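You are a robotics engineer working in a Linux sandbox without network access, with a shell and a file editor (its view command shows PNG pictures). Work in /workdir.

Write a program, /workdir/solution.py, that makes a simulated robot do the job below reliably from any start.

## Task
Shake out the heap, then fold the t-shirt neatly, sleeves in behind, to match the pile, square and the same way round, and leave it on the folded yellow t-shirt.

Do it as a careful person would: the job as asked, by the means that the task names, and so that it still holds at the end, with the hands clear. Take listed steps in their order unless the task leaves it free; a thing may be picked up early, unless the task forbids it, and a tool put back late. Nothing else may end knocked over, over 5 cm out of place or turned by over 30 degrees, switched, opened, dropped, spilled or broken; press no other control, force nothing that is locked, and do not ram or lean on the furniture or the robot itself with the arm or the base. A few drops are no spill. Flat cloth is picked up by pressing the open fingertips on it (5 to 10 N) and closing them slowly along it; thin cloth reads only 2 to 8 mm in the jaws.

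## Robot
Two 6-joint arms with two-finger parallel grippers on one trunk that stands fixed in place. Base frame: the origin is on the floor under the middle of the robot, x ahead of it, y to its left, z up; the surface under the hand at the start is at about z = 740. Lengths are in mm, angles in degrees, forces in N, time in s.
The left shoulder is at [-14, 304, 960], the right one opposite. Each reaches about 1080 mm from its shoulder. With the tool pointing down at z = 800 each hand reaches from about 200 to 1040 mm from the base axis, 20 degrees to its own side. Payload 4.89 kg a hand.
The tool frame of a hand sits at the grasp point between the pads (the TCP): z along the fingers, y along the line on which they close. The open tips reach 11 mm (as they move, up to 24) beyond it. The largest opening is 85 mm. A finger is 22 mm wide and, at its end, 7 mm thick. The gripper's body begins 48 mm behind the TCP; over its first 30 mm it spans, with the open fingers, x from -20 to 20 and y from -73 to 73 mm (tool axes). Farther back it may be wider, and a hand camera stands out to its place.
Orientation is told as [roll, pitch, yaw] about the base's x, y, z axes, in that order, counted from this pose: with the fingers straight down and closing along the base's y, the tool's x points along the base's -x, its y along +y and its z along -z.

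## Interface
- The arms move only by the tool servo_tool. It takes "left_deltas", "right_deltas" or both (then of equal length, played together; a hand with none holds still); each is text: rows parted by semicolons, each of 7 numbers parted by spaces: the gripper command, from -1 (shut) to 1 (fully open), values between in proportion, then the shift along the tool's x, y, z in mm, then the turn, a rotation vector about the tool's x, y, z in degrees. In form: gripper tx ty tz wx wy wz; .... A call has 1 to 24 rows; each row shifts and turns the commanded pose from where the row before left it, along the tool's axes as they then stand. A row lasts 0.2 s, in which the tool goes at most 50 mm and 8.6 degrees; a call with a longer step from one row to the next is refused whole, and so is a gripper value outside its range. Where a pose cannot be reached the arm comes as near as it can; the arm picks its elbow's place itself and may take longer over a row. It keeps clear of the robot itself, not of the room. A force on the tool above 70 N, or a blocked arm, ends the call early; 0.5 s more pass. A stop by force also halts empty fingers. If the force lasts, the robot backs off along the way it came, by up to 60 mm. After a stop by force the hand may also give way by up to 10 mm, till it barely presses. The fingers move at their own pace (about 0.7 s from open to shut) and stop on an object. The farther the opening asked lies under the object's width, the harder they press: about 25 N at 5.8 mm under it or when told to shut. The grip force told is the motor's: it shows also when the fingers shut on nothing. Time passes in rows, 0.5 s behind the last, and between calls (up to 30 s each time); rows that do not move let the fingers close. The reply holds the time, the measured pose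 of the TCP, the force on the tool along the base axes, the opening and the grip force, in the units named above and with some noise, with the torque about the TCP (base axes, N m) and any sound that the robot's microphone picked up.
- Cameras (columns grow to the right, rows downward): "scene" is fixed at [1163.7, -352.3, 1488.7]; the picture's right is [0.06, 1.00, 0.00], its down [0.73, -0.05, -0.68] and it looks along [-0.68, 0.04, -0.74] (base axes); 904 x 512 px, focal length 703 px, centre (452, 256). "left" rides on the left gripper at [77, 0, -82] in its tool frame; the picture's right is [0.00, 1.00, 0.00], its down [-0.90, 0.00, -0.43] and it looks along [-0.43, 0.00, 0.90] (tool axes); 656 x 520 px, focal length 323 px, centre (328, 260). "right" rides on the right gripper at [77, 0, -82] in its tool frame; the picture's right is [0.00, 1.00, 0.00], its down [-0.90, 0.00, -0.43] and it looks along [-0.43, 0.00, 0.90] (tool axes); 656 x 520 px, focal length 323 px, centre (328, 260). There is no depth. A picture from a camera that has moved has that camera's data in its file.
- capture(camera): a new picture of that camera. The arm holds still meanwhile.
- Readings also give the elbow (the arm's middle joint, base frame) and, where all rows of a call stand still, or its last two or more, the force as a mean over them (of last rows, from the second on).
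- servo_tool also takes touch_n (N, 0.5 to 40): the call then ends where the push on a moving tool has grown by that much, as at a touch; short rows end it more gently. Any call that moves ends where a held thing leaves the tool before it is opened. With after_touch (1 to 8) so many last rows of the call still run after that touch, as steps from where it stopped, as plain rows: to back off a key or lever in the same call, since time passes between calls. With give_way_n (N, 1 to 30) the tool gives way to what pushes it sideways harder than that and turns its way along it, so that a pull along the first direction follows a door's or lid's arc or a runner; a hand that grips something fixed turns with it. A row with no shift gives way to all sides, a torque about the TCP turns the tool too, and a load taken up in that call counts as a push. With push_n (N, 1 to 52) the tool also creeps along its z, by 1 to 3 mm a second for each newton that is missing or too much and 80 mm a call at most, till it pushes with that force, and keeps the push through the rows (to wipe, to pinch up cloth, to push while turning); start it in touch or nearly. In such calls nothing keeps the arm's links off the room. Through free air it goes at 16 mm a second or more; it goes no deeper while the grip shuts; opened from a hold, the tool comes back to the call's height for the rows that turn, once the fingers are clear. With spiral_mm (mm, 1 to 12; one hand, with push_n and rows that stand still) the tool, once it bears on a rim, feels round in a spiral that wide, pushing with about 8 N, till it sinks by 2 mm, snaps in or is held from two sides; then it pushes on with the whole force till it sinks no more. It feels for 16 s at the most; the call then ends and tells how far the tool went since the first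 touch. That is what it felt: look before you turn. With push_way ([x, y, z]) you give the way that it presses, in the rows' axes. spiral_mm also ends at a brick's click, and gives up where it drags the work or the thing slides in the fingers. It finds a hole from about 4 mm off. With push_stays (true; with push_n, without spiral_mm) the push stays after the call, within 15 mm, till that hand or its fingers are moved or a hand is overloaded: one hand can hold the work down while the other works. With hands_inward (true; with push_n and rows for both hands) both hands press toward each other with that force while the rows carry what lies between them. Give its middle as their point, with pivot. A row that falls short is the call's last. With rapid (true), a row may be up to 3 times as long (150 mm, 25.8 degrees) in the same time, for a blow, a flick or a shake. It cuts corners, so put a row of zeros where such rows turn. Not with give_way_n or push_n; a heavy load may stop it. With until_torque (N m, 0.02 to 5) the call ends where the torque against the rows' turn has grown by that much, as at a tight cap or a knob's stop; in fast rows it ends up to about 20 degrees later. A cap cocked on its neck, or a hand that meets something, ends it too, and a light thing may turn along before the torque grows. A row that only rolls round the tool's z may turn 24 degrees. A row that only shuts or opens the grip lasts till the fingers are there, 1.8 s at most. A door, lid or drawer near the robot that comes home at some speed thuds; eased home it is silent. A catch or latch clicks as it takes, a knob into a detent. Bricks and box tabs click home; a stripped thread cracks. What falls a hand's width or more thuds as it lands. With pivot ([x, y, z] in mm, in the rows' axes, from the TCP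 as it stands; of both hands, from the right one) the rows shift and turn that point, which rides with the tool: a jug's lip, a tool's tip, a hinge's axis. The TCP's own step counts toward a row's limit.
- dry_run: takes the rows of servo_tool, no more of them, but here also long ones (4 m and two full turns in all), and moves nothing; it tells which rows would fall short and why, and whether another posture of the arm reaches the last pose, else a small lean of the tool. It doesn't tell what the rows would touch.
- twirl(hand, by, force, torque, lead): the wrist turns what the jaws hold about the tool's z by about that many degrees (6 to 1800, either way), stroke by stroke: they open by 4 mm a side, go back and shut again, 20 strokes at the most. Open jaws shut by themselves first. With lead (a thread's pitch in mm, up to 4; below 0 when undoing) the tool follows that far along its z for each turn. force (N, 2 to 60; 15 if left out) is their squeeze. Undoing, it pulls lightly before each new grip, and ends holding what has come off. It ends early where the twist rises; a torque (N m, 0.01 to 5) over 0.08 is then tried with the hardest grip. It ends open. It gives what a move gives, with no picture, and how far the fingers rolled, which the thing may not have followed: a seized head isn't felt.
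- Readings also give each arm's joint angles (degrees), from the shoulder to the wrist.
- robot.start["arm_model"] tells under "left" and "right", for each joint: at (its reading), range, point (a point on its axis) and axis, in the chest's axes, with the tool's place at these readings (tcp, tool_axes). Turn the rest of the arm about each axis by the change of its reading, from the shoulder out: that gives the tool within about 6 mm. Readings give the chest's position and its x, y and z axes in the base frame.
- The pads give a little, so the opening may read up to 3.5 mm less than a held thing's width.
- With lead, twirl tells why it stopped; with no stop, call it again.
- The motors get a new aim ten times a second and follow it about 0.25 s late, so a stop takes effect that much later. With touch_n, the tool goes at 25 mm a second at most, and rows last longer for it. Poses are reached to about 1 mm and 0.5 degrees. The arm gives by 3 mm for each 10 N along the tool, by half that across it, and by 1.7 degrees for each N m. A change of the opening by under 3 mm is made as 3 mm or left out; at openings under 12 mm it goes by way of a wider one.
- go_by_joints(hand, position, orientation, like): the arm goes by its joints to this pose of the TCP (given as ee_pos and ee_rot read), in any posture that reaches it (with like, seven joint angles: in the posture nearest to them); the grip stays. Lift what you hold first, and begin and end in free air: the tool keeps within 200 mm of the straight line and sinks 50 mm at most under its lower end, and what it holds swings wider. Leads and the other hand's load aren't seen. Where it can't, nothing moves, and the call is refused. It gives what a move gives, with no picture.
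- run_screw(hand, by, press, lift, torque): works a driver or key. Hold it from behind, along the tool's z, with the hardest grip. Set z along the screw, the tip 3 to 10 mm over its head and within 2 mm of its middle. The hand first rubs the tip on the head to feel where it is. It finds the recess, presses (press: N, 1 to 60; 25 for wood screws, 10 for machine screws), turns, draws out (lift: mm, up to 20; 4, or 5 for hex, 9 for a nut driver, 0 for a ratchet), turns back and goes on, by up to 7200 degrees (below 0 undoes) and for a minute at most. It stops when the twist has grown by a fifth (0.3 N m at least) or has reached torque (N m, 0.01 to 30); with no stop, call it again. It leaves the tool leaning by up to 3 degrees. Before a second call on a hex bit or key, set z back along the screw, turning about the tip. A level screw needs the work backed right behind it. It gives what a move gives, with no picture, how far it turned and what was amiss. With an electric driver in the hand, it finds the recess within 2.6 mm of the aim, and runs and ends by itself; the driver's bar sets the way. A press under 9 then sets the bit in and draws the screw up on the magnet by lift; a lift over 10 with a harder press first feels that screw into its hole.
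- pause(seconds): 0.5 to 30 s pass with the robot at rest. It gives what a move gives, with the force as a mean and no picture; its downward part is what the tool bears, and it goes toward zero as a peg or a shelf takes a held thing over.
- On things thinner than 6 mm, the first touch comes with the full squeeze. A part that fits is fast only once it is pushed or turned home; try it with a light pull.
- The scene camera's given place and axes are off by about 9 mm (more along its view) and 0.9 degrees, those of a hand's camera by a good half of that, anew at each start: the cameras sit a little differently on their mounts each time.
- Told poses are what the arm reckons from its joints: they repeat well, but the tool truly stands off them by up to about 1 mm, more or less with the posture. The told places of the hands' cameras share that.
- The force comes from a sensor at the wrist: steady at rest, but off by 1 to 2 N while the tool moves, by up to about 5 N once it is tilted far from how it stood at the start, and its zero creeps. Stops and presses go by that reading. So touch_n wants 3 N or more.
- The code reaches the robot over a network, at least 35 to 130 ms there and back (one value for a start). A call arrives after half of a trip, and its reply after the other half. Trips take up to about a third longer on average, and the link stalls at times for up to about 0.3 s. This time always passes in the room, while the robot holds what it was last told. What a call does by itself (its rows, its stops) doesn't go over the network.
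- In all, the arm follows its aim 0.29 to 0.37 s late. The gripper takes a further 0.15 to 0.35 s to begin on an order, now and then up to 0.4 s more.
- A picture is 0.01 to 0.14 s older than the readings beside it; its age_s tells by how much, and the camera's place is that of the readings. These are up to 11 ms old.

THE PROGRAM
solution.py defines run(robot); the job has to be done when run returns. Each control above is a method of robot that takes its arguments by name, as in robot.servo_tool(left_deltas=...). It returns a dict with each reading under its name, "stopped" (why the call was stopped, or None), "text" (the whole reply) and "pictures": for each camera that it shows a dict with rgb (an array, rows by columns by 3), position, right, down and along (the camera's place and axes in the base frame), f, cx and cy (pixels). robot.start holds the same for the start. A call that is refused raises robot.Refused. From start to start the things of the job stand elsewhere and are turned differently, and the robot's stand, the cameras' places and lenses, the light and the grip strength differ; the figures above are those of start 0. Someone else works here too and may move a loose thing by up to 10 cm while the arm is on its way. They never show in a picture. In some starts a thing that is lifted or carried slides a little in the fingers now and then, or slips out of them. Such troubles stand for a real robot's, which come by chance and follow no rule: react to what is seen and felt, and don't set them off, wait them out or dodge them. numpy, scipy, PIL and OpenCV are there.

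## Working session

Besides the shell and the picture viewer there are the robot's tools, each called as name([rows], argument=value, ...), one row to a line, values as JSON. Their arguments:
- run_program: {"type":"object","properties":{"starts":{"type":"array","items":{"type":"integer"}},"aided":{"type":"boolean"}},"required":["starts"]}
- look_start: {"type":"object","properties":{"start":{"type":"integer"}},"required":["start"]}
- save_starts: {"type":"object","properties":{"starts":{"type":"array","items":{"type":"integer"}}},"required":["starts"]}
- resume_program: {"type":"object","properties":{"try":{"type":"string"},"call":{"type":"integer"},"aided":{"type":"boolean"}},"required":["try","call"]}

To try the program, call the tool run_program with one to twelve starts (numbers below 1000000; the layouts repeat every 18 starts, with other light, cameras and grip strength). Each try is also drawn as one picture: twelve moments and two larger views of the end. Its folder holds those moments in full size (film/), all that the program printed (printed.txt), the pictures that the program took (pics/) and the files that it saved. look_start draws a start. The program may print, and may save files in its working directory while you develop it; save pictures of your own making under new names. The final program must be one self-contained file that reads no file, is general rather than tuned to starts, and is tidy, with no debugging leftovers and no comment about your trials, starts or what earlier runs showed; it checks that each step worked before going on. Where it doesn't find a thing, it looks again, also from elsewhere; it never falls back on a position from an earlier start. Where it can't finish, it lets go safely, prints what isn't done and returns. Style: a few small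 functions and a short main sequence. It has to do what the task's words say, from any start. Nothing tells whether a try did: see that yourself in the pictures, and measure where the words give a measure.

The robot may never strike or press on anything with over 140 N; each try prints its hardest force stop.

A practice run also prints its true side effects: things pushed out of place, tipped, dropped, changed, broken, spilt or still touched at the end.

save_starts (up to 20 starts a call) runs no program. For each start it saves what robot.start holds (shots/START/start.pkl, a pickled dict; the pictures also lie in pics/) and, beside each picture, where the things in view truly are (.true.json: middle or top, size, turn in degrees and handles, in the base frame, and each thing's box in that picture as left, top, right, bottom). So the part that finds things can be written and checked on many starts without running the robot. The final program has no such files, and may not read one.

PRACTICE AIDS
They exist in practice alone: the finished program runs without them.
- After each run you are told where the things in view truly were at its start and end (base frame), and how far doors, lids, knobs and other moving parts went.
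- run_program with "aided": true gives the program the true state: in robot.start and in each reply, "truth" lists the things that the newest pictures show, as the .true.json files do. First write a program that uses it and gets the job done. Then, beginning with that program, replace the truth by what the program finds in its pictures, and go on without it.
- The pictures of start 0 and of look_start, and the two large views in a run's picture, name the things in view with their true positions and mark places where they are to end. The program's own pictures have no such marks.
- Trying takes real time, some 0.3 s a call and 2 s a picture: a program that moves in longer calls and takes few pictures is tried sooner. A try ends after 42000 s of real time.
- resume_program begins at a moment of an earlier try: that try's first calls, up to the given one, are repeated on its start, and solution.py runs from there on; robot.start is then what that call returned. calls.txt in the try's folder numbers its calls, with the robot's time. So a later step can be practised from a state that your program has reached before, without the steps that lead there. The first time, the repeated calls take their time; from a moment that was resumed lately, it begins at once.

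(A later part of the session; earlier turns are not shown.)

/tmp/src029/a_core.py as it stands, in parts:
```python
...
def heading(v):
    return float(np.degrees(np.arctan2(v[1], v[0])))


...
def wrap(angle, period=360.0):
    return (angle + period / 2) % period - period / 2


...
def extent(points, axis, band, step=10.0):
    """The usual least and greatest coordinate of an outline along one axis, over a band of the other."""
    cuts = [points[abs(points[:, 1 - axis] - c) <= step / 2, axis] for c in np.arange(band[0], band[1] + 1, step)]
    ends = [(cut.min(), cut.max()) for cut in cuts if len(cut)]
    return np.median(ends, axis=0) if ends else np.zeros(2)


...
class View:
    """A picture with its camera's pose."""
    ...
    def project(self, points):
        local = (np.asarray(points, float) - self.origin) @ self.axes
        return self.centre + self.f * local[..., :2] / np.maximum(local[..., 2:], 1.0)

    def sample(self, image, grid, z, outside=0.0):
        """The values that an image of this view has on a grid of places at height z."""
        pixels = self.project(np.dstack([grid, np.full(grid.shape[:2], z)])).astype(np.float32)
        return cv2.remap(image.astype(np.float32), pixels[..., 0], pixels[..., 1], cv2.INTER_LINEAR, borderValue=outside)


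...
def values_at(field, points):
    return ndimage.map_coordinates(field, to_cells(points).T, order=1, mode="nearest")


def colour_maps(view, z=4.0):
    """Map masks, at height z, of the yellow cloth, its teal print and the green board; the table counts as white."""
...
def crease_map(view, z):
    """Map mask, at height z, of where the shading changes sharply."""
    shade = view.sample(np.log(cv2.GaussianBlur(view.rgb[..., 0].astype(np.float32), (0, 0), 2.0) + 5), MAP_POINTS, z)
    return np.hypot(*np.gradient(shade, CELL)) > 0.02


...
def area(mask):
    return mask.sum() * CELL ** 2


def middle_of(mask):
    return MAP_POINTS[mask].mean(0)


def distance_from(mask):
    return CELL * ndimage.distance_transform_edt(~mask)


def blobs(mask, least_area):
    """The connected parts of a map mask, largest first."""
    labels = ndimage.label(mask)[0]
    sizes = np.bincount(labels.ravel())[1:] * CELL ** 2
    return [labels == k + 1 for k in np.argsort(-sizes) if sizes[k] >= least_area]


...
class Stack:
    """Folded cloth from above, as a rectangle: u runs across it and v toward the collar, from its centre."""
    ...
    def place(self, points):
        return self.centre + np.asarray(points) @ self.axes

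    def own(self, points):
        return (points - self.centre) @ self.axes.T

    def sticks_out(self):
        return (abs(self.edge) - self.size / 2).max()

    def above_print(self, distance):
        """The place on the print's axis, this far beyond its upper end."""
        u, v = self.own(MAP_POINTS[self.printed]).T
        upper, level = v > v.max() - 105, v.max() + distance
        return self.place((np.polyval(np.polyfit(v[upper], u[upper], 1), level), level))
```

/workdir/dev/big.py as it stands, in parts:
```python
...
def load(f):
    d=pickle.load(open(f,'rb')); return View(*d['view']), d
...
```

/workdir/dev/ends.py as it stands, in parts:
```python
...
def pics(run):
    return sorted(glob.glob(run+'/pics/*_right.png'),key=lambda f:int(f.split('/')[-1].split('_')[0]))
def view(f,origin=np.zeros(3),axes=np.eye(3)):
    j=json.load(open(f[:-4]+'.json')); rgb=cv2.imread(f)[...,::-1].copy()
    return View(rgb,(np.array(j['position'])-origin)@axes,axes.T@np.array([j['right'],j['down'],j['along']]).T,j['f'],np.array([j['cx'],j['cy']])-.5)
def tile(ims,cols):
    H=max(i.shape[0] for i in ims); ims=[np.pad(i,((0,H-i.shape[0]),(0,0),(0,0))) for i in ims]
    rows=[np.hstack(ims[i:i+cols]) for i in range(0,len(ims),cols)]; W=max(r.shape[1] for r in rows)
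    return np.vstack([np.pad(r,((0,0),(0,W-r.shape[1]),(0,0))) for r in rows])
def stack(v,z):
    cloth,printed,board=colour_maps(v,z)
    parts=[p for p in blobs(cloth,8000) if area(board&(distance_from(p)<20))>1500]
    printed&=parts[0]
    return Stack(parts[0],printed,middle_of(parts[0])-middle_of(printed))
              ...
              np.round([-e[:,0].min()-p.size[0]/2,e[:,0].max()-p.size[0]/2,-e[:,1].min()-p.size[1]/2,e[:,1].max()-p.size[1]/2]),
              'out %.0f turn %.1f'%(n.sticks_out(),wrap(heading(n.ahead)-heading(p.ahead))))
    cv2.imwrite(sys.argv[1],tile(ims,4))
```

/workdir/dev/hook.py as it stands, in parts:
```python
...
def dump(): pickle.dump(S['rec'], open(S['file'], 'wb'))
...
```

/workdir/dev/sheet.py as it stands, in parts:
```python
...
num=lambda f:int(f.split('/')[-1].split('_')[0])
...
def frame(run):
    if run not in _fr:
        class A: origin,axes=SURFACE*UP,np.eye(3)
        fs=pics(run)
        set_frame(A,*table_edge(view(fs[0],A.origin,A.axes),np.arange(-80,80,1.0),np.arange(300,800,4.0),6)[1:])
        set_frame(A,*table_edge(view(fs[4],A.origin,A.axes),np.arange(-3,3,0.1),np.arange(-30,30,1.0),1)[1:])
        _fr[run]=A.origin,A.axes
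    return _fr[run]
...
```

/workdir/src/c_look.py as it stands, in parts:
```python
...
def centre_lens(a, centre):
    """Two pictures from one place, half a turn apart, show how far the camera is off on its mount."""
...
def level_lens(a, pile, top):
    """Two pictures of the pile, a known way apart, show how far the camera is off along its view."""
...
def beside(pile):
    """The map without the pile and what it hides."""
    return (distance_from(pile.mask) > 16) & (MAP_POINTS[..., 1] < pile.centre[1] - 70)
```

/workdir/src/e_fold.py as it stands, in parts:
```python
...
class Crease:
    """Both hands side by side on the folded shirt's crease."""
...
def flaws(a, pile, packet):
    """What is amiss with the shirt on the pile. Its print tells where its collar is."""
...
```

View /tmp/s36.png

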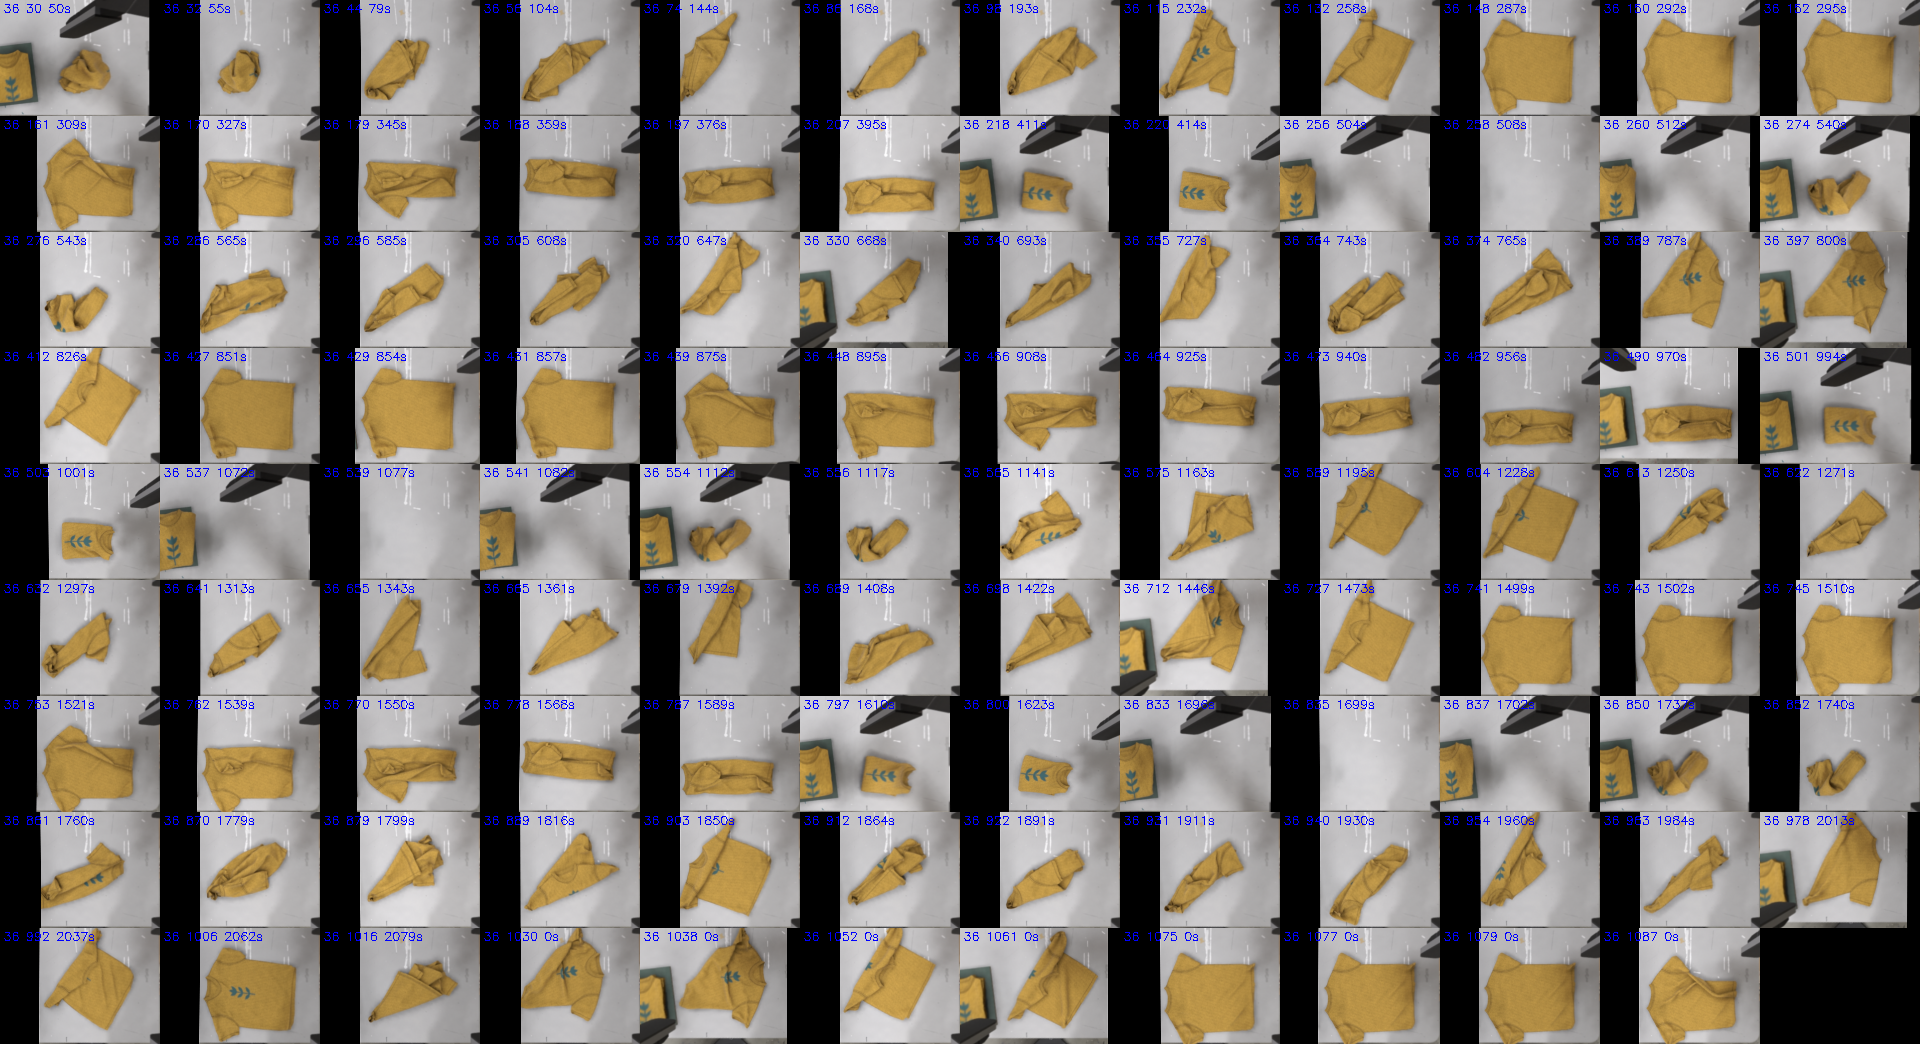

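```bash
cd /workdir && grep -h "top" runs/029_start2*/printed.txt | head -8; cat > dev/rej.py <<'EOF'
#!/usr/bin/env python3
# rej.py out run... : every placement on the pile, with the program's own measures (lens calibration replayed)
import sys
ARGV=sys.argv
exec(open('/workdir/dev/sheet.py').read()); exec(open('/workdir/src/d_spread.py').read()); exec(open('/workdir/src/e_fold.py').read())
TOP=47.
class Rep:
    def __init__(s,run):
        s.run=run; s.fs=pics(run); s.origin,s.axes=frame(run); s.lens_shift=np.zeros(3)
    def v(s,f):
        v=view(f,s.origin,s.axes); v.origin=v.origin+v.axes@s.lens_shift; return v
def feed(a,fs):
    global look_down
    it=iter(fs); look_down=lambda *x,**k:a.v(next(it))
def pile_of(v,top):
    cloth,printed,board=colour_maps(v,top-10)
    parts=[p for p in blobs(cloth,8000) if area(board&(distance_from(p)<20))>1500]
    printed&=parts[0]
    p=Stack(parts[0],printed,middle_of(parts[0])-middle_of(printed) if printed.any() else (1,0)); p.top=top; p.creased=crease_map(v,top-10); p.view=v; return p
def placements(run):
    a=Rep(run); fs=a.fs; cam=[view(f,a.origin,a.axes).origin for f in fs]
    feed(a,fs[3:5]); centre_lens(a,middle_of(min(blobs(colour_maps(a.v(fs[4]),20)[0],3000),key=lambda m:abs(middle_of(m)[1]))))
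    k=next(i for i in range(6,len(fs)) if cam[i][2]>540)
    p=pile_of(a.v(fs[k-4]),50); feed(a,fs[k-3:k-1]); level_lens(a,p,TOP)
    out=[]
    for i in range(k,len(fs)-1):
        if cam[i][2]<440 and cam[i][1]<100 and cam[i+1][1]>150:
            j=i
            while cam[j][1]<100: j-=1
            pile=pile_of(a.v(fs[j]),TOP); v=a.v(fs[i]); cloth,printed,_=colour_maps(v)
            packet=Stack(blobs(cloth&beside(pile),3000)[0],printed,(0,-1)); packet.view=v
            out.append((num(fs[i+1]),i+2==len(fs),pile,packet,pile_of(a.v(fs[i+1]),TOP+18),a,j))
    return out
def show(st,v,z,s=1.,rects=((0,(255,0,0)),(25,(0,0,255)))):
    U,V=np.meshgrid(np.arange(-135,135,1/s),np.arange(150,-150,-1/s))
    g=st.place(np.dstack([U,V])); px=v.project(np.dstack([g,np.full(U.shape,z)])).astype(np.float32)
    im=cv2.remap(v.rgb,px[...,0],px[...,1],cv2.INTER_CUBIC)[...,::-1].copy()
    for d,c in rects:
        w,h=st.size/2+d; cv2.rectangle(im,(int((135-w)*s),int((150-h)*s)),(int((135+w)*s),int((150+h)*s)),c,1)
    return im
if ARGV[0].endswith('rej.py'):
    ims=[]
    for run in ARGV[2:]:
        for n,last,pile,packet,now,a,j in placements(run):
            see_pile=lambda *x:now
            fl=flaws(None,pile,packet); e=pile.own(now.place(now.edge))
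            collar=pile.own(now.above_print(packet.size[1]/2-packet.own(packet.above_print(0))[1]))-(0,pile.size[1]/2)
            print(run[-2:],'%4d'%n,'END' if last else '   ','pile',np.ptp(pile.edge,axis=0).round(),'packet',packet.size.round(),'more',(np.ptp(now.edge,axis=0)-np.ptp(pile.edge,axis=0)).round(),
              'LRFC',np.round([-e[:,0].min()-pile.size[0]/2,e[:,0].max()-pile.size[0]/2,-e[:,1].min()-pile.size[1]/2,e[:,1].max()-pile.size[1]/2]),
              'out %.0f turn %.1f'%(now.sticks_out(),wrap(heading(now.ahead)-heading(pile.ahead))),'collar',collar.round(),[x[-7:] for x in fl])
            if not last:
                im=show(pile,now.view,TOP+8); cv2.putText(im,'%s %d %s'%(run[-2:],n,[x[-7:] for x in fl]),(3,14),0,.4,(255,255,255),1); ims.append(im)
    if ims: cv2.imwrite(ARGV[1],tile(ims,6))
EOF
python3 dev/rej.py /tmp/r030.png runs/030_start*
```

```text
36  256     pile [187. 228.] packet [169. 231.] more [31. -1.] LRFC [ 7. 28. -1.  2.] out 12 turn -2.3 collar [42. -4.] ['o large', 'he pile', 'f place']
36  537     pile [188. 227.] packet [162. 249.] more [39. 28.] LRFC [14. 29. 12. 13.] out 14 turn -1.7 collar [14.  8.] ['o large', 'he pile', 'cks out']
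36  833     pile [187. 228.] packet [159. 240.] more [26. 12.] LRFC [14. 15.  6.  8.] out 8 turn 0.1 collar [4. 3.] ['o large']
37  265 END pile [188. 227.] packet [159. 231.] more [8. 3.] LRFC [ 3.  7. -3.  6.] out 7 turn -0.3 collar [15.  5.] []
38  411 END pile [189. 227.] packet [162. 246.] more [20. 21.] LRFC [ 8. 17.  9. 13.] out 9 turn -0.2 collar [16.  9.] []
39  211 END pile [187. 225.] packet [162. 228.] more [16.  5.] LRFC [ 7. 13. -3.  7.] out 7 turn -1.6 collar [10.  3.] []
40  394 END pile [188. 228.] packet [156. 233.] more [17. 12.] LRFC [ 3. 18.  3.  7.] out 9 turn -2.3 collar [9. 6.] []
41  293     pile [189. 227.] packet [171. 232.] more [27.  8.] LRFC [15. 17.  1.  7.] out 10 turn -1.3 collar [-4.  8.] ['o large']
41  488 END pile [188. 228.] packet [169. 224.] more [21.  8.] LRFC [11. 13. -2. 11.] out 8 turn -0.2 collar [-2. -3.] []
42  211 END pile [189. 226.] packet [173. 253.] more [14. 19.] LRFC [17.  3. 11. 17.] out 5 turn 3.4 collar [-7. 11.] []
43  293     pile [189. 226.] packet [164. 230.] more [26.  3.] LRFC [ 4. 26.  4. -1.] out 8 turn -0.1 collar [24. -8.] ['o large', 'he pile']
43  583     pile [189. 227.] packet [172. 237.] more [11. 12.] LRFC [17.  1.  8. 12.] out 5 turn 3.7 collar [-20.   7.] ['f place']
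43  747 END pile [189. 226.] packet [172. 244.] more [ 8. 17.] LRFC [14. -2. 12. 14.] out 5 turn 3.8 collar [-15.   6.] []
44  195     pile [188. 229.] packet [177. 247.] more [11. 17.] LRFC [18. -1. 12. 14.] out 5 turn 4.2 collar [-34.   4.] ['f place']
44  408 END pile [190. 227.] packet [148. 241.] more [ 2. 16.] LRFC [ 1.  5.  4. 12.] out 6 turn -0.8 collar [20.  5.] []
45  277     pile [188. 226.] packet [167. 243.] more [26. 21.] LRFC [12. 20.  4. 13.] out 11 turn -2.6 collar [10. 14.] ['o large']
45  682     pile [188. 226.] packet [156. 229.] more [12.  7.] LRFC [-1. 18. -1.  2.] out 7 turn -3.6 collar [33. -3.] ['f place']
45  923 END pile [188. 226.] packet [167. 246.] more [ 7. 15.] LRFC [ 5.  7.  5. 13.] out 6 turn 0.8 collar [4. 7.] []
46  358     pile [186. 226.] packet [168. 249.] more [34. 17.] LRFC [14. 22.  9.  8.] out 14 turn -0.6 collar [24.  6.] ['o large', 'cks out']
46  638     pile [187. 226.] packet [164. 237.] more [37.  9.] LRFC [16. 25.  5.  3.] out 9 turn -1.4 collar [32.  1.] ['o large', 'he pile', 'f place']
46  880 END pile [187. 226.] packet [162. 237.] more [20. 18.] LRFC [10. 14.  7. 12.] out 12 turn -0.2 collar [4. 3.] []
47  244 END pile [186. 225.] packet [158. 229.] more [17. 13.] LRFC [ 2. 20. -3. 12.] out 5 turn -3.5 collar [14.  4.] []grep: runs/029_start2*/printed.txt: No such file or directory
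```

View /tmp/r030.png

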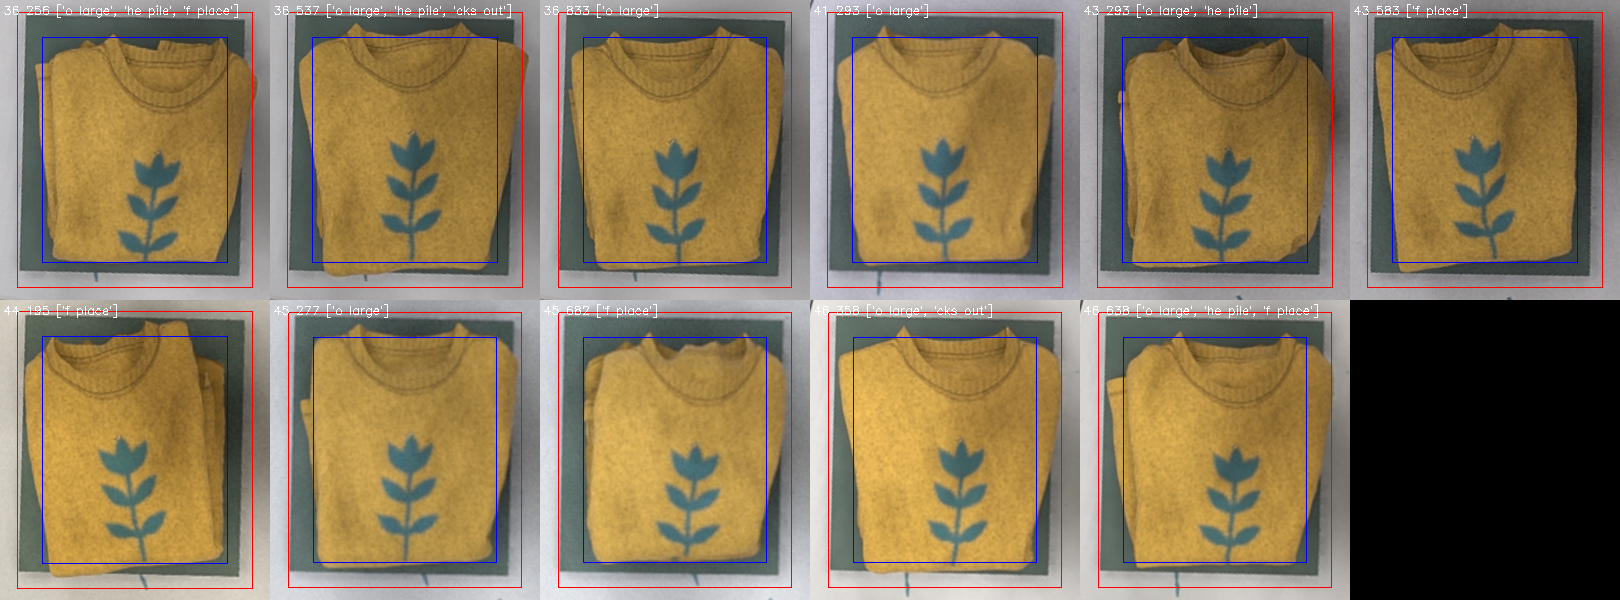

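```bash
cd /workdir && ls -d runs/02[6-9]* | tr '\n' ' '; cat > dev/t20.py <<'EOF'
import sys,pickle
A2=sys.argv
exec(open('/workdir/dev/rej.py').read())
rows=[]
for run in A2[2:]:
    try: P=placements(run)
    except Exception as e: print(run,'ERR',repr(e)); continue
    for n,last,pile,packet,now,a,j in P:
        try:
            d=packet.size[1]/2-packet.own(packet.above_print(0))[1]
            c=pile.own(now.above_print(d)); cn=now.own(now.above_print(d)); cp=packet.own(packet.above_print(d))
            ax=lambda s,ref:wrap(heading(s.above_print(50)-s.above_print(0))-heading(ref.ahead))
            hold=Crease(None,packet,13)
            w=lambda s,v:extent(s.edge,0,(v-10,v+10))
            e=pile.own(now.place(now.edge))
            r=dict(run=run[5:8]+':'+run[-2:],n=n,pa=heading(pile.ahead),px=pile.centre[0],py=pile.centre[1],ta=heading(a.axes[:,0]),c=c[0],cn=cn[0],cp=cp[0],axn=ax(now,pile),axp=ax(packet,packet),
               hl=wrap(hold.line-heading(packet.ahead)-90),hm=packet.own(hold.middle)[0],wmax=np.ptp(now.edge[:,0]),pw=np.ptp(packet.edge[:,0]),pwc=np.ptp(w(packet,70)),pwf=np.ptp(w(packet,-80)),pl=packet.size[1],
               L=-e[:,0].min()-pile.size[0]/2,R=e[:,0].max()-pile.size[0]/2,foot=extent(e,0,(-100,-80)).mean())
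            rows.append(r); print(' '.join('%s=%s'%(k,v if isinstance(v,str) else '%.0f'%v) for k,v in r.items()))
        except Exception as e: print(run,n,'ERR',repr(e))
pickle.dump(rows,open(A2[1],'wb'))
EOF
python3 dev/t20.py /tmp/t20.pkl runs/029* runs/030*; python3 dev/sheet.py /tmp/s38.png 12 0.21 runs/030_start38:30-2000 runs/030_start40:30-2000
```

```text
runs/026_start5 runs/027_start5 runs/028_start18 runs/028_start19 runs/028_start20 runs/028_start21 runs/028_start22 runs/028_start23 runs/028_start24 runs/028_start25 runs/028_start26 runs/028_start27 runs/028_start28 runs/028_start29 runs/029_start0 runs/029_start11 runs/029_start3 runs/029_start30 runs/029_start31 runs/029_start32 runs/029_start33 runs/029_start34 runs/029_start35 runs/029_start6 runs/029_start8 runs/029_start9 run=029:t0 n=222 pa=8 px=185 py=369 ta=-45 c=-8 cn=-5 cp=-10 axn=-0 axp=2 hl=-2 hm=-1 wmax=195 pw=174 pwc=163 pwf=171 pl=232 L=8 R=3 foot=-2
run=029:t0 n=398 pa=8 px=184 py=369 ta=-45 c=9 cn=8 cp=-12 axn=-4 axp=2 hl=0 hm=1 wmax=219 pw=184 pwc=148 pwf=180 pl=235 L=17 R=18 foot=-2
run=029:t0 n=597 pa=8 px=184 py=369 ta=-45 c=2 cn=-7 cp=-9 axn=-0 axp=2 hl=-1 hm=-1 wmax=210 pw=182 pwc=146 pwf=178 pl=242 L=5 R=23 foot=3
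run=029:11 n=247 pa=6 px=219 py=400 ta=-46 c=-11 cn=-5 cp=-4 axn=3 axp=1 hl=-3 hm=-2 wmax=227 pw=181 pwc=153 pwf=173 pl=242 L=24 R=19 foot=-2
run=029:11 n=542 pa=6 px=219 py=400 ta=-46 c=16 cn=8 cp=-7 axn=-2 axp=4 hl=2 hm=2 wmax=211 pw=192 pwc=140 pwf=184 pl=250 L=11 R=18 foot=-6
run=029:t3 n=455 pa=-11 px=199 py=384 ta=-46 c=-4 cn=-1 cp=-5 axn=1 axp=3 hl=-2 hm=-0 wmax=214 pw=192 pwc=170 pwf=187 pl=235 L=19 R=10 foot=-7
run=029:30 n=345 pa=-13 px=244 py=411 ta=-45 c=4 cn=10 cp=4 axn=-1 axp=2 hl=1 hm=2 wmax=215 pw=191 pwc=126 pwf=182 pl=246 L=20 R=11 foot=-2
run=029:31 n=354 pa=-9 px=189 py=397 ta=-45 c=-2 cn=5 cp=-3 axn=4 axp=5 hl=3 hm=3 wmax=220 pw=189 pwc=148 pwf=187 pl=247 L=23 R=13 foot=-3
run=029:31 n=569 pa=-9 px=190 py=397 ta=-45 c=-22 cn=-12 cp=-35 axn=6 axp=10 hl=2 hm=-1 wmax=206 pw=204 pwc=141 pwf=188 pl=242 L=15 R=6 foot=-2
run=029:32 n=215 pa=-16 px=212 py=413 ta=-45 c=-16 cn=-2 cp=-17 axn=3 axp=4 hl=2 hm=1 wmax=202 pw=183 pwc=144 pwf=180 pl=249 L=18 R=-2 foot=-1
run=029:32 n=481 pa=-16 px=212 py=414 ta=-45 c=9 cn=13 cp=-7 axn=1 axp=6 hl=1 hm=-3 wmax=209 pw=186 pwc=142 pwf=175 pl=243 L=14 R=10 foot=1
run=029:33 n=302 pa=21 px=227 py=385 ta=-44 c=0 cn=-9 cp=-8 axn=-2 axp=2 hl=-1 hm=-4 wmax=223 pw=177 pwc=151 pwf=164 pl=228 L=13 R=26 foot=-1
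run=029:33 n=493 pa=21 px=227 py=385 ta=-44 c=-12 cn=-5 cp=-22 axn=2 axp=5 hl=2 hm=-2 wmax=218 pw=186 pwc=144 pwf=177 pl=240 L=23 R=11 foot=-4
run=029:34 n=272 pa=-13 px=171 py=362 ta=-45 c=-10 cn=-5 cp=-13 axn=4 axp=5 hl=0 hm=0 wmax=193 pw=179 pwc=158 pwf=176 pl=230 L=6 R=5 foot=1
run=029:34 n=527 pa=-13 px=171 py=362 ta=-45 c=-17 cn=-10 cp=-24 axn=6 axp=9 hl=-1 hm=-1 wmax=215 pw=184 pwc=165 pwf=174 pl=237 L=22 R=11 foot=-1
run=029:35 n=281 pa=-10 px=243 py=396 ta=-45 c=-2 cn=5 cp=-16 axn=4 axp=8 hl=6 hm=1 wmax=199 pw=190 pwc=128 pwf=179 pl=233 L=9 R=7 foot=-1
run=029:t6 n=223 pa=-23 px=231 py=399 ta=-45 c=-5 cn=-5 cp=-9 axn=3 axp=1 hl=-5 hm=-9 wmax=209 pw=196 pwc=146 pwf=182 pl=252 L=14 R=12 foot=1
run=029:t6 n=489 pa=-23 px=231 py=399 ta=-45 c=-0 cn=3 cp=-27 axn=1 axp=10 hl=2 hm=-1 wmax=200 pw=182 pwc=129 pwf=174 pl=233 L=11 R=5 foot=-2
run=029:t8 n=213 pa=-6 px=182 py=389 ta=-45 c=-16 cn=-10 cp=-13 axn=4 axp=4 hl=1 hm=-2 wmax=202 pw=195 pwc=161 pwf=182 pl=244 L=15 R=3 foot=-6
run=029:t8 n=514 pa=-6 px=182 py=389 ta=-45 c=-4 cn=-5 cp=-16 axn=1 axp=5 hl=1 hm=-3 wmax=207 pw=194 pwc=160 pwf=180 pl=245 L=11 R=13 foot=-3
run=029:t9 n=222 pa=-4 px=176 py=406 ta=-45 c=6 cn=13 cp=-2 axn=-0 axp=2 hl=1 hm=-1 wmax=206 pw=184 pwc=144 pwf=180 pl=243 L=16 R=6 foot=2
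run=029:t9 n=406 pa=-4 px=176 py=407 ta=-45 c=10 cn=16 cp=-10 axn=0 axp=5 hl=2 hm=-2 wmax=207 pw=190 pwc=134 pwf=185 pl=253 L=14 R=11 foot=2
run=030:36 n=256 pa=8 px=169 py=373 ta=-45 c=42 cn=32 cp=15 axn=-9 axp=-2 hl=1 hm=-1 wmax=219 pw=174 pwc=160 pwf=172 pl=231 L=7 R=28 foot=2
run=030:36 n=537 pa=8 px=170 py=373 ta=-45 c=14 cn=5 cp=2 axn=-3 axp=1 hl=2 hm=3 wmax=226 pw=176 pwc=158 pwf=170 pl=249 L=14 R=29 foot=1
run=030:36 n=833 pa=8 px=170 py=373 ta=-45 c=4 cn=3 cp=-18 axn=-1 axp=6 hl=0 hm=1 wmax=213 pw=174 pwc=150 pwf=170 pl=240 L=14 R=15 foot=0
run=030:37 n=265 pa=10 px=200 py=374 ta=-45 c=15 cn=11 cp=-9 axn=-3 axp=4 hl=1 hm=-1 wmax=196 pw=170 pwc=126 pwf=164 pl=231 L=3 R=7 foot=1
run=030:38 n=411 pa=4 px=225 py=383 ta=-45 c=16 cn=9 cp=-2 axn=-1 axp=2 hl=2 hm=-4 wmax=209 pw=174 pwc=146 pwf=168 pl=246 L=8 R=17 foot=1
run=030:39 n=211 pa=-11 px=216 py=370 ta=-45 c=10 cn=6 cp=1 axn=-4 axp=-0 hl=1 hm=1 wmax=204 pw=175 pwc=154 pwf=172 pl=228 L=7 R=13 foot=-1
run=030:40 n=394 pa=8 px=191 py=367 ta=-45 c=9 cn=-1 cp=-4 axn=-1 axp=4 hl=-1 hm=-1 wmax=206 pw=167 pwc=141 pwf=165 pl=233 L=3 R=18 foot=0
run=030:41 n=293 pa=21 px=201 py=379 ta=-45 c=-4 cn=-6 cp=-19 axn=0 axp=6 hl=3 hm=2 wmax=216 pw=185 pwc=170 pwf=173 pl=232 L=15 R=17 foot=-1
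run=030:41 n=488 pa=21 px=202 py=380 ta=-45 c=-2 cn=-3 cp=-11 axn=1 axp=5 hl=0 hm=1 wmax=209 pw=174 pwc=161 pwf=171 pl=224 L=11 R=13 foot=-2
run=030:42 n=211 pa=-23 px=237 py=392 ta=-44 c=-7 cn=4 cp=3 axn=3 axp=0 hl=-1 hm=-5 wmax=203 pw=187 pwc=137 pwf=180 pl=253 L=17 R=3 foot=-0
run=030:43 n=293 pa=-16 px=224 py=370 ta=-45 c=24 cn=13 cp=-7 axn=-5 axp=3 hl=2 hm=-4 wmax=215 pw=173 pwc=148 pwf=162 pl=230 L=4 R=26 foot=6
run=030:43 n=583 pa=-16 px=225 py=370 ta=-45 c=-20 cn=-9 cp=-13 axn=6 axp=5 hl=-0 hm=0 wmax=199 pw=181 pwc=151 pwf=178 pl=237 L=17 R=1 foot=-1
run=030:43 n=747 pa=-16 px=224 py=370 ta=-45 c=-15 cn=-3 cp=-11 axn=4 axp=4 hl=3 hm=1 wmax=197 pw=179 pwc=143 pwf=175 pl=244 L=14 R=-2 foot=0
run=030:44 n=195 pa=-6 px=174 py=392 ta=-45 c=-34 cn=-17 cp=9 axn=11 axp=-3 hl=-7 hm=-9 wmax=199 pw=199 pwc=140 pwf=183 pl=247 L=18 R=-1 foot=-1
run=030:44 n=408 pa=-7 px=172 py=391 ta=-45 c=20 cn=16 cp=-1 axn=-2 axp=4 hl=-0 hm=-1 wmax=192 pw=172 pwc=129 pwf=167 pl=241 L=1 R=5 foot=2
run=030:45 n=277 pa=-4 px=187 py=399 ta=-45 c=10 cn=-0 cp=-10 axn=-3 axp=3 hl=0 hm=-3 wmax=214 pw=179 pwc=150 pwf=175 pl=243 L=12 R=20 foot=-1
run=030:45 n=682 pa=-4 px=186 py=399 ta=-45 c=33 cn=19 cp=1 axn=-7 axp=2 hl=3 hm=-1 wmax=200 pw=167 pwc=132 pwf=166 pl=229 L=-1 R=18 foot=0
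run=030:45 n=923 pa=-4 px=185 py=400 ta=-45 c=4 cn=4 cp=-11 axn=2 axp=6 hl=5 hm=1 wmax=195 pw=176 pwc=143 pwf=172 pl=246 L=5 R=7 foot=-1
run=030:46 n=358 pa=14 px=189 py=398 ta=-46 c=24 cn=16 cp=1 axn=-3 axp=2 hl=2 hm=-1 wmax=220 pw=175 pwc=143 pwf=174 pl=249 L=14 R=22 foot=2
run=030:46 n=638 pa=14 px=190 py=398 ta=-46 c=32 cn=26 cp=15 axn=-5 axp=0 hl=1 hm=0 wmax=224 pw=170 pwc=142 pwf=169 pl=237 L=16 R=25 foot=1
run=030:46 n=880 pa=14 px=189 py=398 ta=-46 c=4 cn=4 cp=3 axn=-1 axp=-0 hl=-0 hm=-1 wmax=207 pw=165 pwc=138 pwf=164 pl=237 L=10 R=14 foot=0
run=030:47 n=244 pa=6 px=226 py=401 ta=-46 c=14 cn=2 cp=-10 axn=-2 axp=5 hl=3 hm=1 wmax=203 pw=177 pwc=147 pwf=175 pl=229 L=2 R=20 foot=-2
```

View /tmp/s38.png

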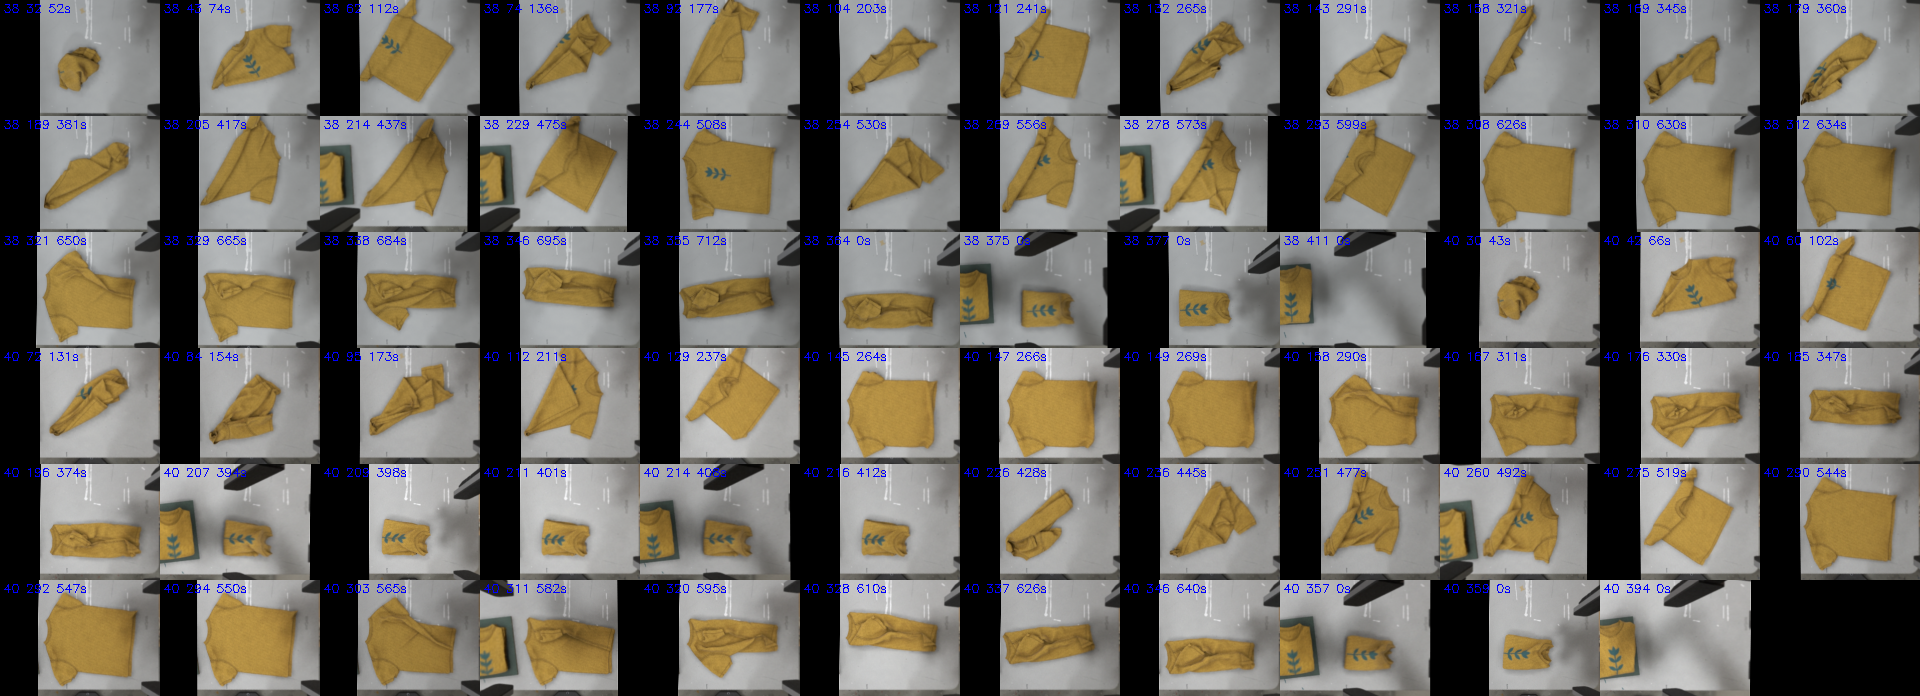

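```bash
cd /workdir && python3 dev/t20.py /tmp/t20b.pkl runs/028* | cut -c1-170; cat > dev/t21.py <<'EOF'
import pickle,numpy as np,itertools
R=pickle.load(open('/tmp/t20.pkl','rb'))
for r in R: r['new']=float(r['run'].startswith('030'))
def fit(y,xs):
    X=np.array([[r[k] for k in xs]+[1] for r in R],float); Y=np.array([r[y] for r in R])
    b=np.linalg.lstsq(X,Y,rcond=None)[0]; H=X@np.linalg.pinv(X); res=(Y-X@b)/(1-np.diag(H))
    return np.sqrt((res**2).mean()),xs,b.round(2),np.median(abs(res))
for y in ('c','cn','wmax','L','R','axn'):
    print(y,'mean old/new',[np.round((np.mean(v),np.std(v)),1) for v in ([r[y] for r in R if r['new']==k] for k in (0,1))])
    for n in (1,2,3,4):
        for e,xs,b,m in sorted((fit(y,list(xs)) for xs in itertools.combinations(('new','pa','px','py','cp','axp','hl','hm','pw','pwc','pwf','pl'),n)),key=lambda t:t[0])[:2]: print('   %.1f'%e,xs,b,'%.1f'%m)
EOF
python3 dev/t21.py; python3 - <<'EOF'
import numpy as np
T={37:((908,-349),(824,-301),-125,(816,-299),15),38:((930,-376),(847,-306),-130,(839,-303),16),39:((885,-378),(824,-296),-146,(820,-294),10),40:((888,-356),(804,-295),-127,(800,-297),9),41:((931,-327),(828,-293),-114,(828,-296),-2),42:((917,-399),(864,-296),-158,(864,-285),-7),43:((905,-384),(835,-303),-151,(834,-292),-15),44:((877,-357),(817,-271),-141,(810,-271),20),45:((898,-330),(827,-256),-139,(821,-248),4),46:((923,-330),(830,-279),-121,(822,-279),4),47:((933,-371),(849,-297),-129,(845,-300),14)}
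for k,(n,c,y,m,e) in T.items():
    a=np.radians(y+90); A=np.array([[np.sin(a),-np.cos(a)],[np.cos(a),np.sin(a)]]); print(k,'neck',(A@np.subtract(n,c)).round(),'est',e,'middle',(A@np.subtract(m,c)).round())
EOF
```

```text
run=028:18 n=227 pa=8 px=175 py=362 ta=-44 c=37 cn=26 cp=12 axn=-9 axp=-3 hl=2 hm=1 wmax=224 pw=179 pwc=157 pwf=174 pl=241 L=14 R=26 foot=3
run=028:19 n=210 pa=10 px=212 py=375 ta=-45 c=13 cn=8 cp=-3 axn=-3 axp=2 hl=-1 hm=1 wmax=213 pw=182 pwc=154 pwf=180 pl=236 L=10 R=18 foot=0
run=028:20 n=309 pa=5 px=230 py=385 ta=-45 c=8 cn=4 cp=-1 axn=0 axp=2 hl=-2 hm=-1 wmax=212 pw=194 pwc=162 pwf=188 pl=239 L=11 R=18 foot=-1
run=028:21 n=293 pa=-11 px=204 py=376 ta=-45 c=11 cn=15 cp=-10 axn=-2 axp=5 hl=1 hm=1 wmax=212 pw=187 pwc=175 pwf=183 pl=236 L=18 R=8 foot=-2
run=028:22 n=200 pa=7 px=197 py=350 ta=-44 c=-17 cn=-13 cp=-13 axn=5 axp=4 hl=2 hm=2 wmax=202 pw=189 pwc=158 pwf=182 pl=229 L=13 R=5 foot=-2
run=028:23 n=269 pa=21 px=213 py=380 ta=-45 c=18 cn=11 cp=-9 axn=-2 axp=4 hl=1 hm=-0 wmax=210 pw=186 pwc=140 pwf=182 pl=229 L=8 R=18 foot=2
run=028:24 n=292 pa=-23 px=237 py=408 ta=-45 c=12 cn=2 cp=-11 axn=-2 axp=3 hl=1 hm=-3 wmax=214 pw=182 pwc=150 pwf=179 pl=240 L=10 R=20 foot=1
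run=028:25 n=291 pa=-16 px=223 py=379 ta=-45 c=-2 cn=8 cp=-1 axn=3 axp=2 hl=0 hm=-3 wmax=202 pw=194 pwc=154 pwf=186 pl=242 L=17 R=5 foot=4
run=028:27 n=301 pa=-4 px=182 py=402 ta=-45 c=8 cn=-4 cp=-7 axn=-2 axp=2 hl=-1 hm=-1 wmax=214 pw=180 pwc=158 pwf=177 pl=251 L=6 R=24 foot=-1
run=028:28 n=298 pa=14 px=199 py=389 ta=-45 c=21 cn=13 cp=7 axn=-2 axp=1 hl=5 hm=1 wmax=214 pw=184 pwc=152 pwf=182 pl=239 L=9 R=21 foot=5
run=028:29 n=226 pa=6 px=228 py=388 ta=-45 c=44 cn=30 cp=4 axn=-9 axp=1 hl=-1 hm=-1 wmax=204 pw=181 pwc=158 pwf=177 pl=238 L=1 R=20 foot=3
c mean old/new [array([-3.3,  9.7]), array([ 8.8, 17.5])]
   13.0 ['pw'] [ -1.01 186.78] 8.2
   14.0 ['pwf'] [ -1.13 201.36] 9.9
   11.9 ['cp', 'hl'] [1.01 3.71 8.28] 8.3
   12.6 ['hl', 'pw'] [  1.81  -0.93 170.16] 9.4
   10.8 ['cp', 'hl', 'pwf'] [  0.88   3.31  -0.71 131.66] 8.2
   10.8 ['cp', 'hl', 'pw'] [  0.8    3.01  -0.57 109.91] 8.3
   10.9 ['cp', 'axp', 'hl', 'pw'] [  1.11   1.44   2.5   -0.58 109.35] 7.1
   10.9 ['cp', 'axp', 'hl', 'pwf'] [  1.19   1.45   2.8   -0.72 131.51] 7.3
cn mean old/new [array([-0. ,  8.2]), array([ 6. , 11.1])]
   9.0 ['cp'] [0.57 7.48] 6.4
   9.6 ['pw'] [-0.51 94.73] 7.4
   7.0 ['cp', 'hl'] [0.72 2.61 6.91] 5.5
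   7.8 ['cp', 'axp'] [1.37 3.35 2.01] 4.6
   6.9 ['cp', 'axp', 'hl'] [1.08 1.65 2.04 4.35] 5.7
   7.1 ['cp', 'hl', 'pw'] [ 0.67  2.44 -0.14 31.37] 6.0
   6.9 ['cp', 'axp', 'hl', 'pw'] [ 1.03  1.69  1.84 -0.15 30.71] 6.2
   7.0 ['cp', 'axp', 'hl', 'pwf'] [ 1.06  1.68  1.95 -0.14 28.3 ] 5.8
wmax mean old/new [array([209.4,   8.7]), array([207.5,   9.6])]
   8.7 ['pa'] [  0.31 208.98] 7.1
   9.1 ['pwc'] [  0.26 170.03] 5.7
   8.5 ['pa', 'pl'] [  0.36   0.3  137.33] 5.4
   8.6 ['pa', 'pw'] [  0.38   0.24 165.04] 6.7
   8.3 ['pa', 'pwc', 'pl'] [ 0.33  0.24  0.36 86.21] 5.0
   8.4 ['new', 'pa', 'cp'] [ -6.13   0.33   0.26 214.14] 5.9
   8.2 ['pa', 'px', 'pwc', 'pl'] [ 0.37  0.1   0.3   0.41 46.6 ] 6.2
   8.3 ['new', 'pa', 'cp', 'pwc'] [ -5.8    0.29   0.29   0.21 183.83] 5.3
L mean old/new [array([15. ,  5.4]), array([9.5, 5.7])]
   5.4 ['pwf'] [  0.5  -74.99] 3.8
   5.4 ['pw'] [  0.38 -56.4 ] 4.5
   5.3 ['pw', 'pl'] [  0.31   0.18 -85.46] 4.3
   5.4 ['pwc', 'pwf'] [  0.1    0.49 -88.7 ] 3.6
   5.2 ['pw', 'pwc', 'pl'] [   0.27    0.15    0.25 -116.73] 4.0
   5.2 ['pwc', 'pwf', 'pl'] [   0.15    0.34    0.24 -127.26] 3.5
   5.1 ['hl', 'hm', 'pw', 'pl'] [ -1.07   0.97   0.31   0.21 -92.59] 3.2
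   5.1 ['new', 'px', 'pwc', 'pl'] [-3.7300e+00  6.0000e-02  2.0000e-01  3.8000e-01 -1.1861e+02] 4.2
R mean old/new [array([10.8,  6.6]), array([14.3,  8.9])]
   7.0 ['pa'] [ 0.35 13.15] 4.5
   7.7 ['pwf'] [-0.46 93.93] 6.7
   6.8 ['pa', 'cp'] [ 0.33  0.22 14.83] 4.7
   7.1 ['pa', 'axp'] [ 0.33 -0.53 14.95] 5.5
   6.8 ['pa', 'cp', 'pwc'] [0.31 0.24 0.09 1.61] 5.2
   6.9 ['pa', 'cp', 'axp'] [ 0.34  0.38  0.68 13.72] 4.8
   6.9 ['pa', 'cp', 'axp', 'pwc'] [ 0.32  0.44  0.87  0.11 -3.03] 4.6
   6.9 ['pa', 'px', 'cp', 'pwc'] [ 0.32  0.04  0.25  0.11 -9.15] 5.5
axn mean old/new [array([1.6, 2.6]), array([-1. ,  4.3])]
   3.1 ['pw'] [  0.26 -47.25] 2.1
   3.3 ['pwf'] [  0.3  -52.73] 2.3
   3.1 ['pa', 'pw'] [ -0.06   0.23 -41.52] 2.1
   3.1 ['hl', 'pw'] [ -0.3    0.25 -44.47] 2.1
   3.0 ['axp', 'hl', 'pw'] [  0.59  -0.71   0.19 -35.09] 2.0
   3.0 ['axp', 'hl', 'pwf'] [  0.68  -0.83   0.22 -40.78] 2.1
   3.0 ['new', 'axp', 'hl', 'pw'] [  1.4    0.65  -0.73   0.23 -43.66] 2.0
   3.0 ['axp', 'hl', 'pw', 'pl'] [  0.68  -0.75   0.14   0.09 -48.72] 2.1
37 neck [-9. 96.] est 15 middle [ 3. -8.]
38 neck [  0. 109.] est 16 middle [ 3. -8.]
39 neck [ -5. 102.] est 10 middle [ 2. -4.]
40 neck [ -2. 104.] est 9 middle [ 4. -2.]
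41 neck [-11. 108.] est -2 middle [3. 1.]
42 neck [-11. 115.] est -7 middle [ -4. -10.]
43 neck [-22. 105.] est -15 middle [ -4. -10.]
44 neck [  7. 105.] est 20 middle [ 5. -4.]
45 neck [ -5. 102.] est 4 middle [ -1. -10.]
46 neck [ -4. 106.] est 4 middle [ 4. -7.]
47 neck [  5. 112.] est 14 middle [ 5. -1.]
```

```bash
cd /workdir && cat > dev/t22.py <<'EOF'
import sys,pickle
A2=sys.argv
exec(open('/workdir/dev/rej.py').read())
out=[]
for run in A2[1:]:
    for n,last,pile,packet,now,a,j in placements(run): out.append((run,n,last,pile,packet,now))
import copyreg
d=lambda s:dict(vars(s),view=vars(s.view))
pickle.dump([(r,n,l,d(a),d(b),d(c)) for r,n,l,a,b,c in out],open('/tmp/plc.pkl','wb'))
EOF
python3 dev/t22.py runs/028* runs/029* runs/030*; cat > dev/t23.py <<'EOF'
import sys,pickle
exec(open('/workdir/dev/rej.py').read())
def mk(d):
    s=Stack.__new__(Stack); s.__dict__.update(d); s.view=View(**d['view']); return s
P=[(r,n,l,mk(a),mk(b),mk(c)) for r,n,l,a,b,c in pickle.load(open('/tmp/plc.pkl','rb'))]
def collar_of(self,z):
    grid=np.stack(np.meshgrid(np.arange(-130.,131),np.arange(-110.,111)+self.size[1]/2,indexing='ij'),-1)
    shade=self.view.sample(np.log(self.view.rgb[...,0]+5.0),self.place(grid),z)
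    du,dv=np.gradient(cv2.GaussianBlur(shade,(0,0),1.2))
    inner=values_at(distance_from(~self.mask),self.place(grid.reshape(-1,2))).reshape(du.shape)>7
    lines=inner*(du+1j*dv)**2/(du**2+dv**2+0.02**2)
    ring=np.add.outer(np.arange(-70,71),1j*np.arange(-70,71))
    ring=np.exp(2j*np.angle(ring))*((abs(abs(ring)-55)<15)&(ring.imag<-10))
    from scipy.signal import correlate
    score=correlate(lines,ring,'same').real/abs(ring).sum()
    k=np.unravel_index(score.argmax(),score.shape)
    return self.place(grid[k]),score.max()
if sys.argv[0].endswith('t23.py'):
  for which in (0,1):
    ims=[]
    for r,n,l,pile,packet,now in P:
        s,z,ref=((now,TOP+8,pile),(packet,10,packet))[which]
        c,sc=collar_of(s,z); c=ref.own(c); k=.62
        im=show(ref,s.view,z,k,((0,(255,0,0)),)); cv2.circle(im,(int((135+c[0])*k),int((150-c[1])*k)),3,(0,0,255),-1)
        cv2.putText(im,'%s %d %d,%d %.2f'%(r[-2:],n,c[0],c[1]-ref.size[1]/2,sc),(3,180),0,.38,(255,0,0),1); ims.append(im)
    cv2.imwrite('/tmp/col%d.png'%which,tile(ims,11))
EOF
python3 dev/t23.py
```

```text
(no output)
```

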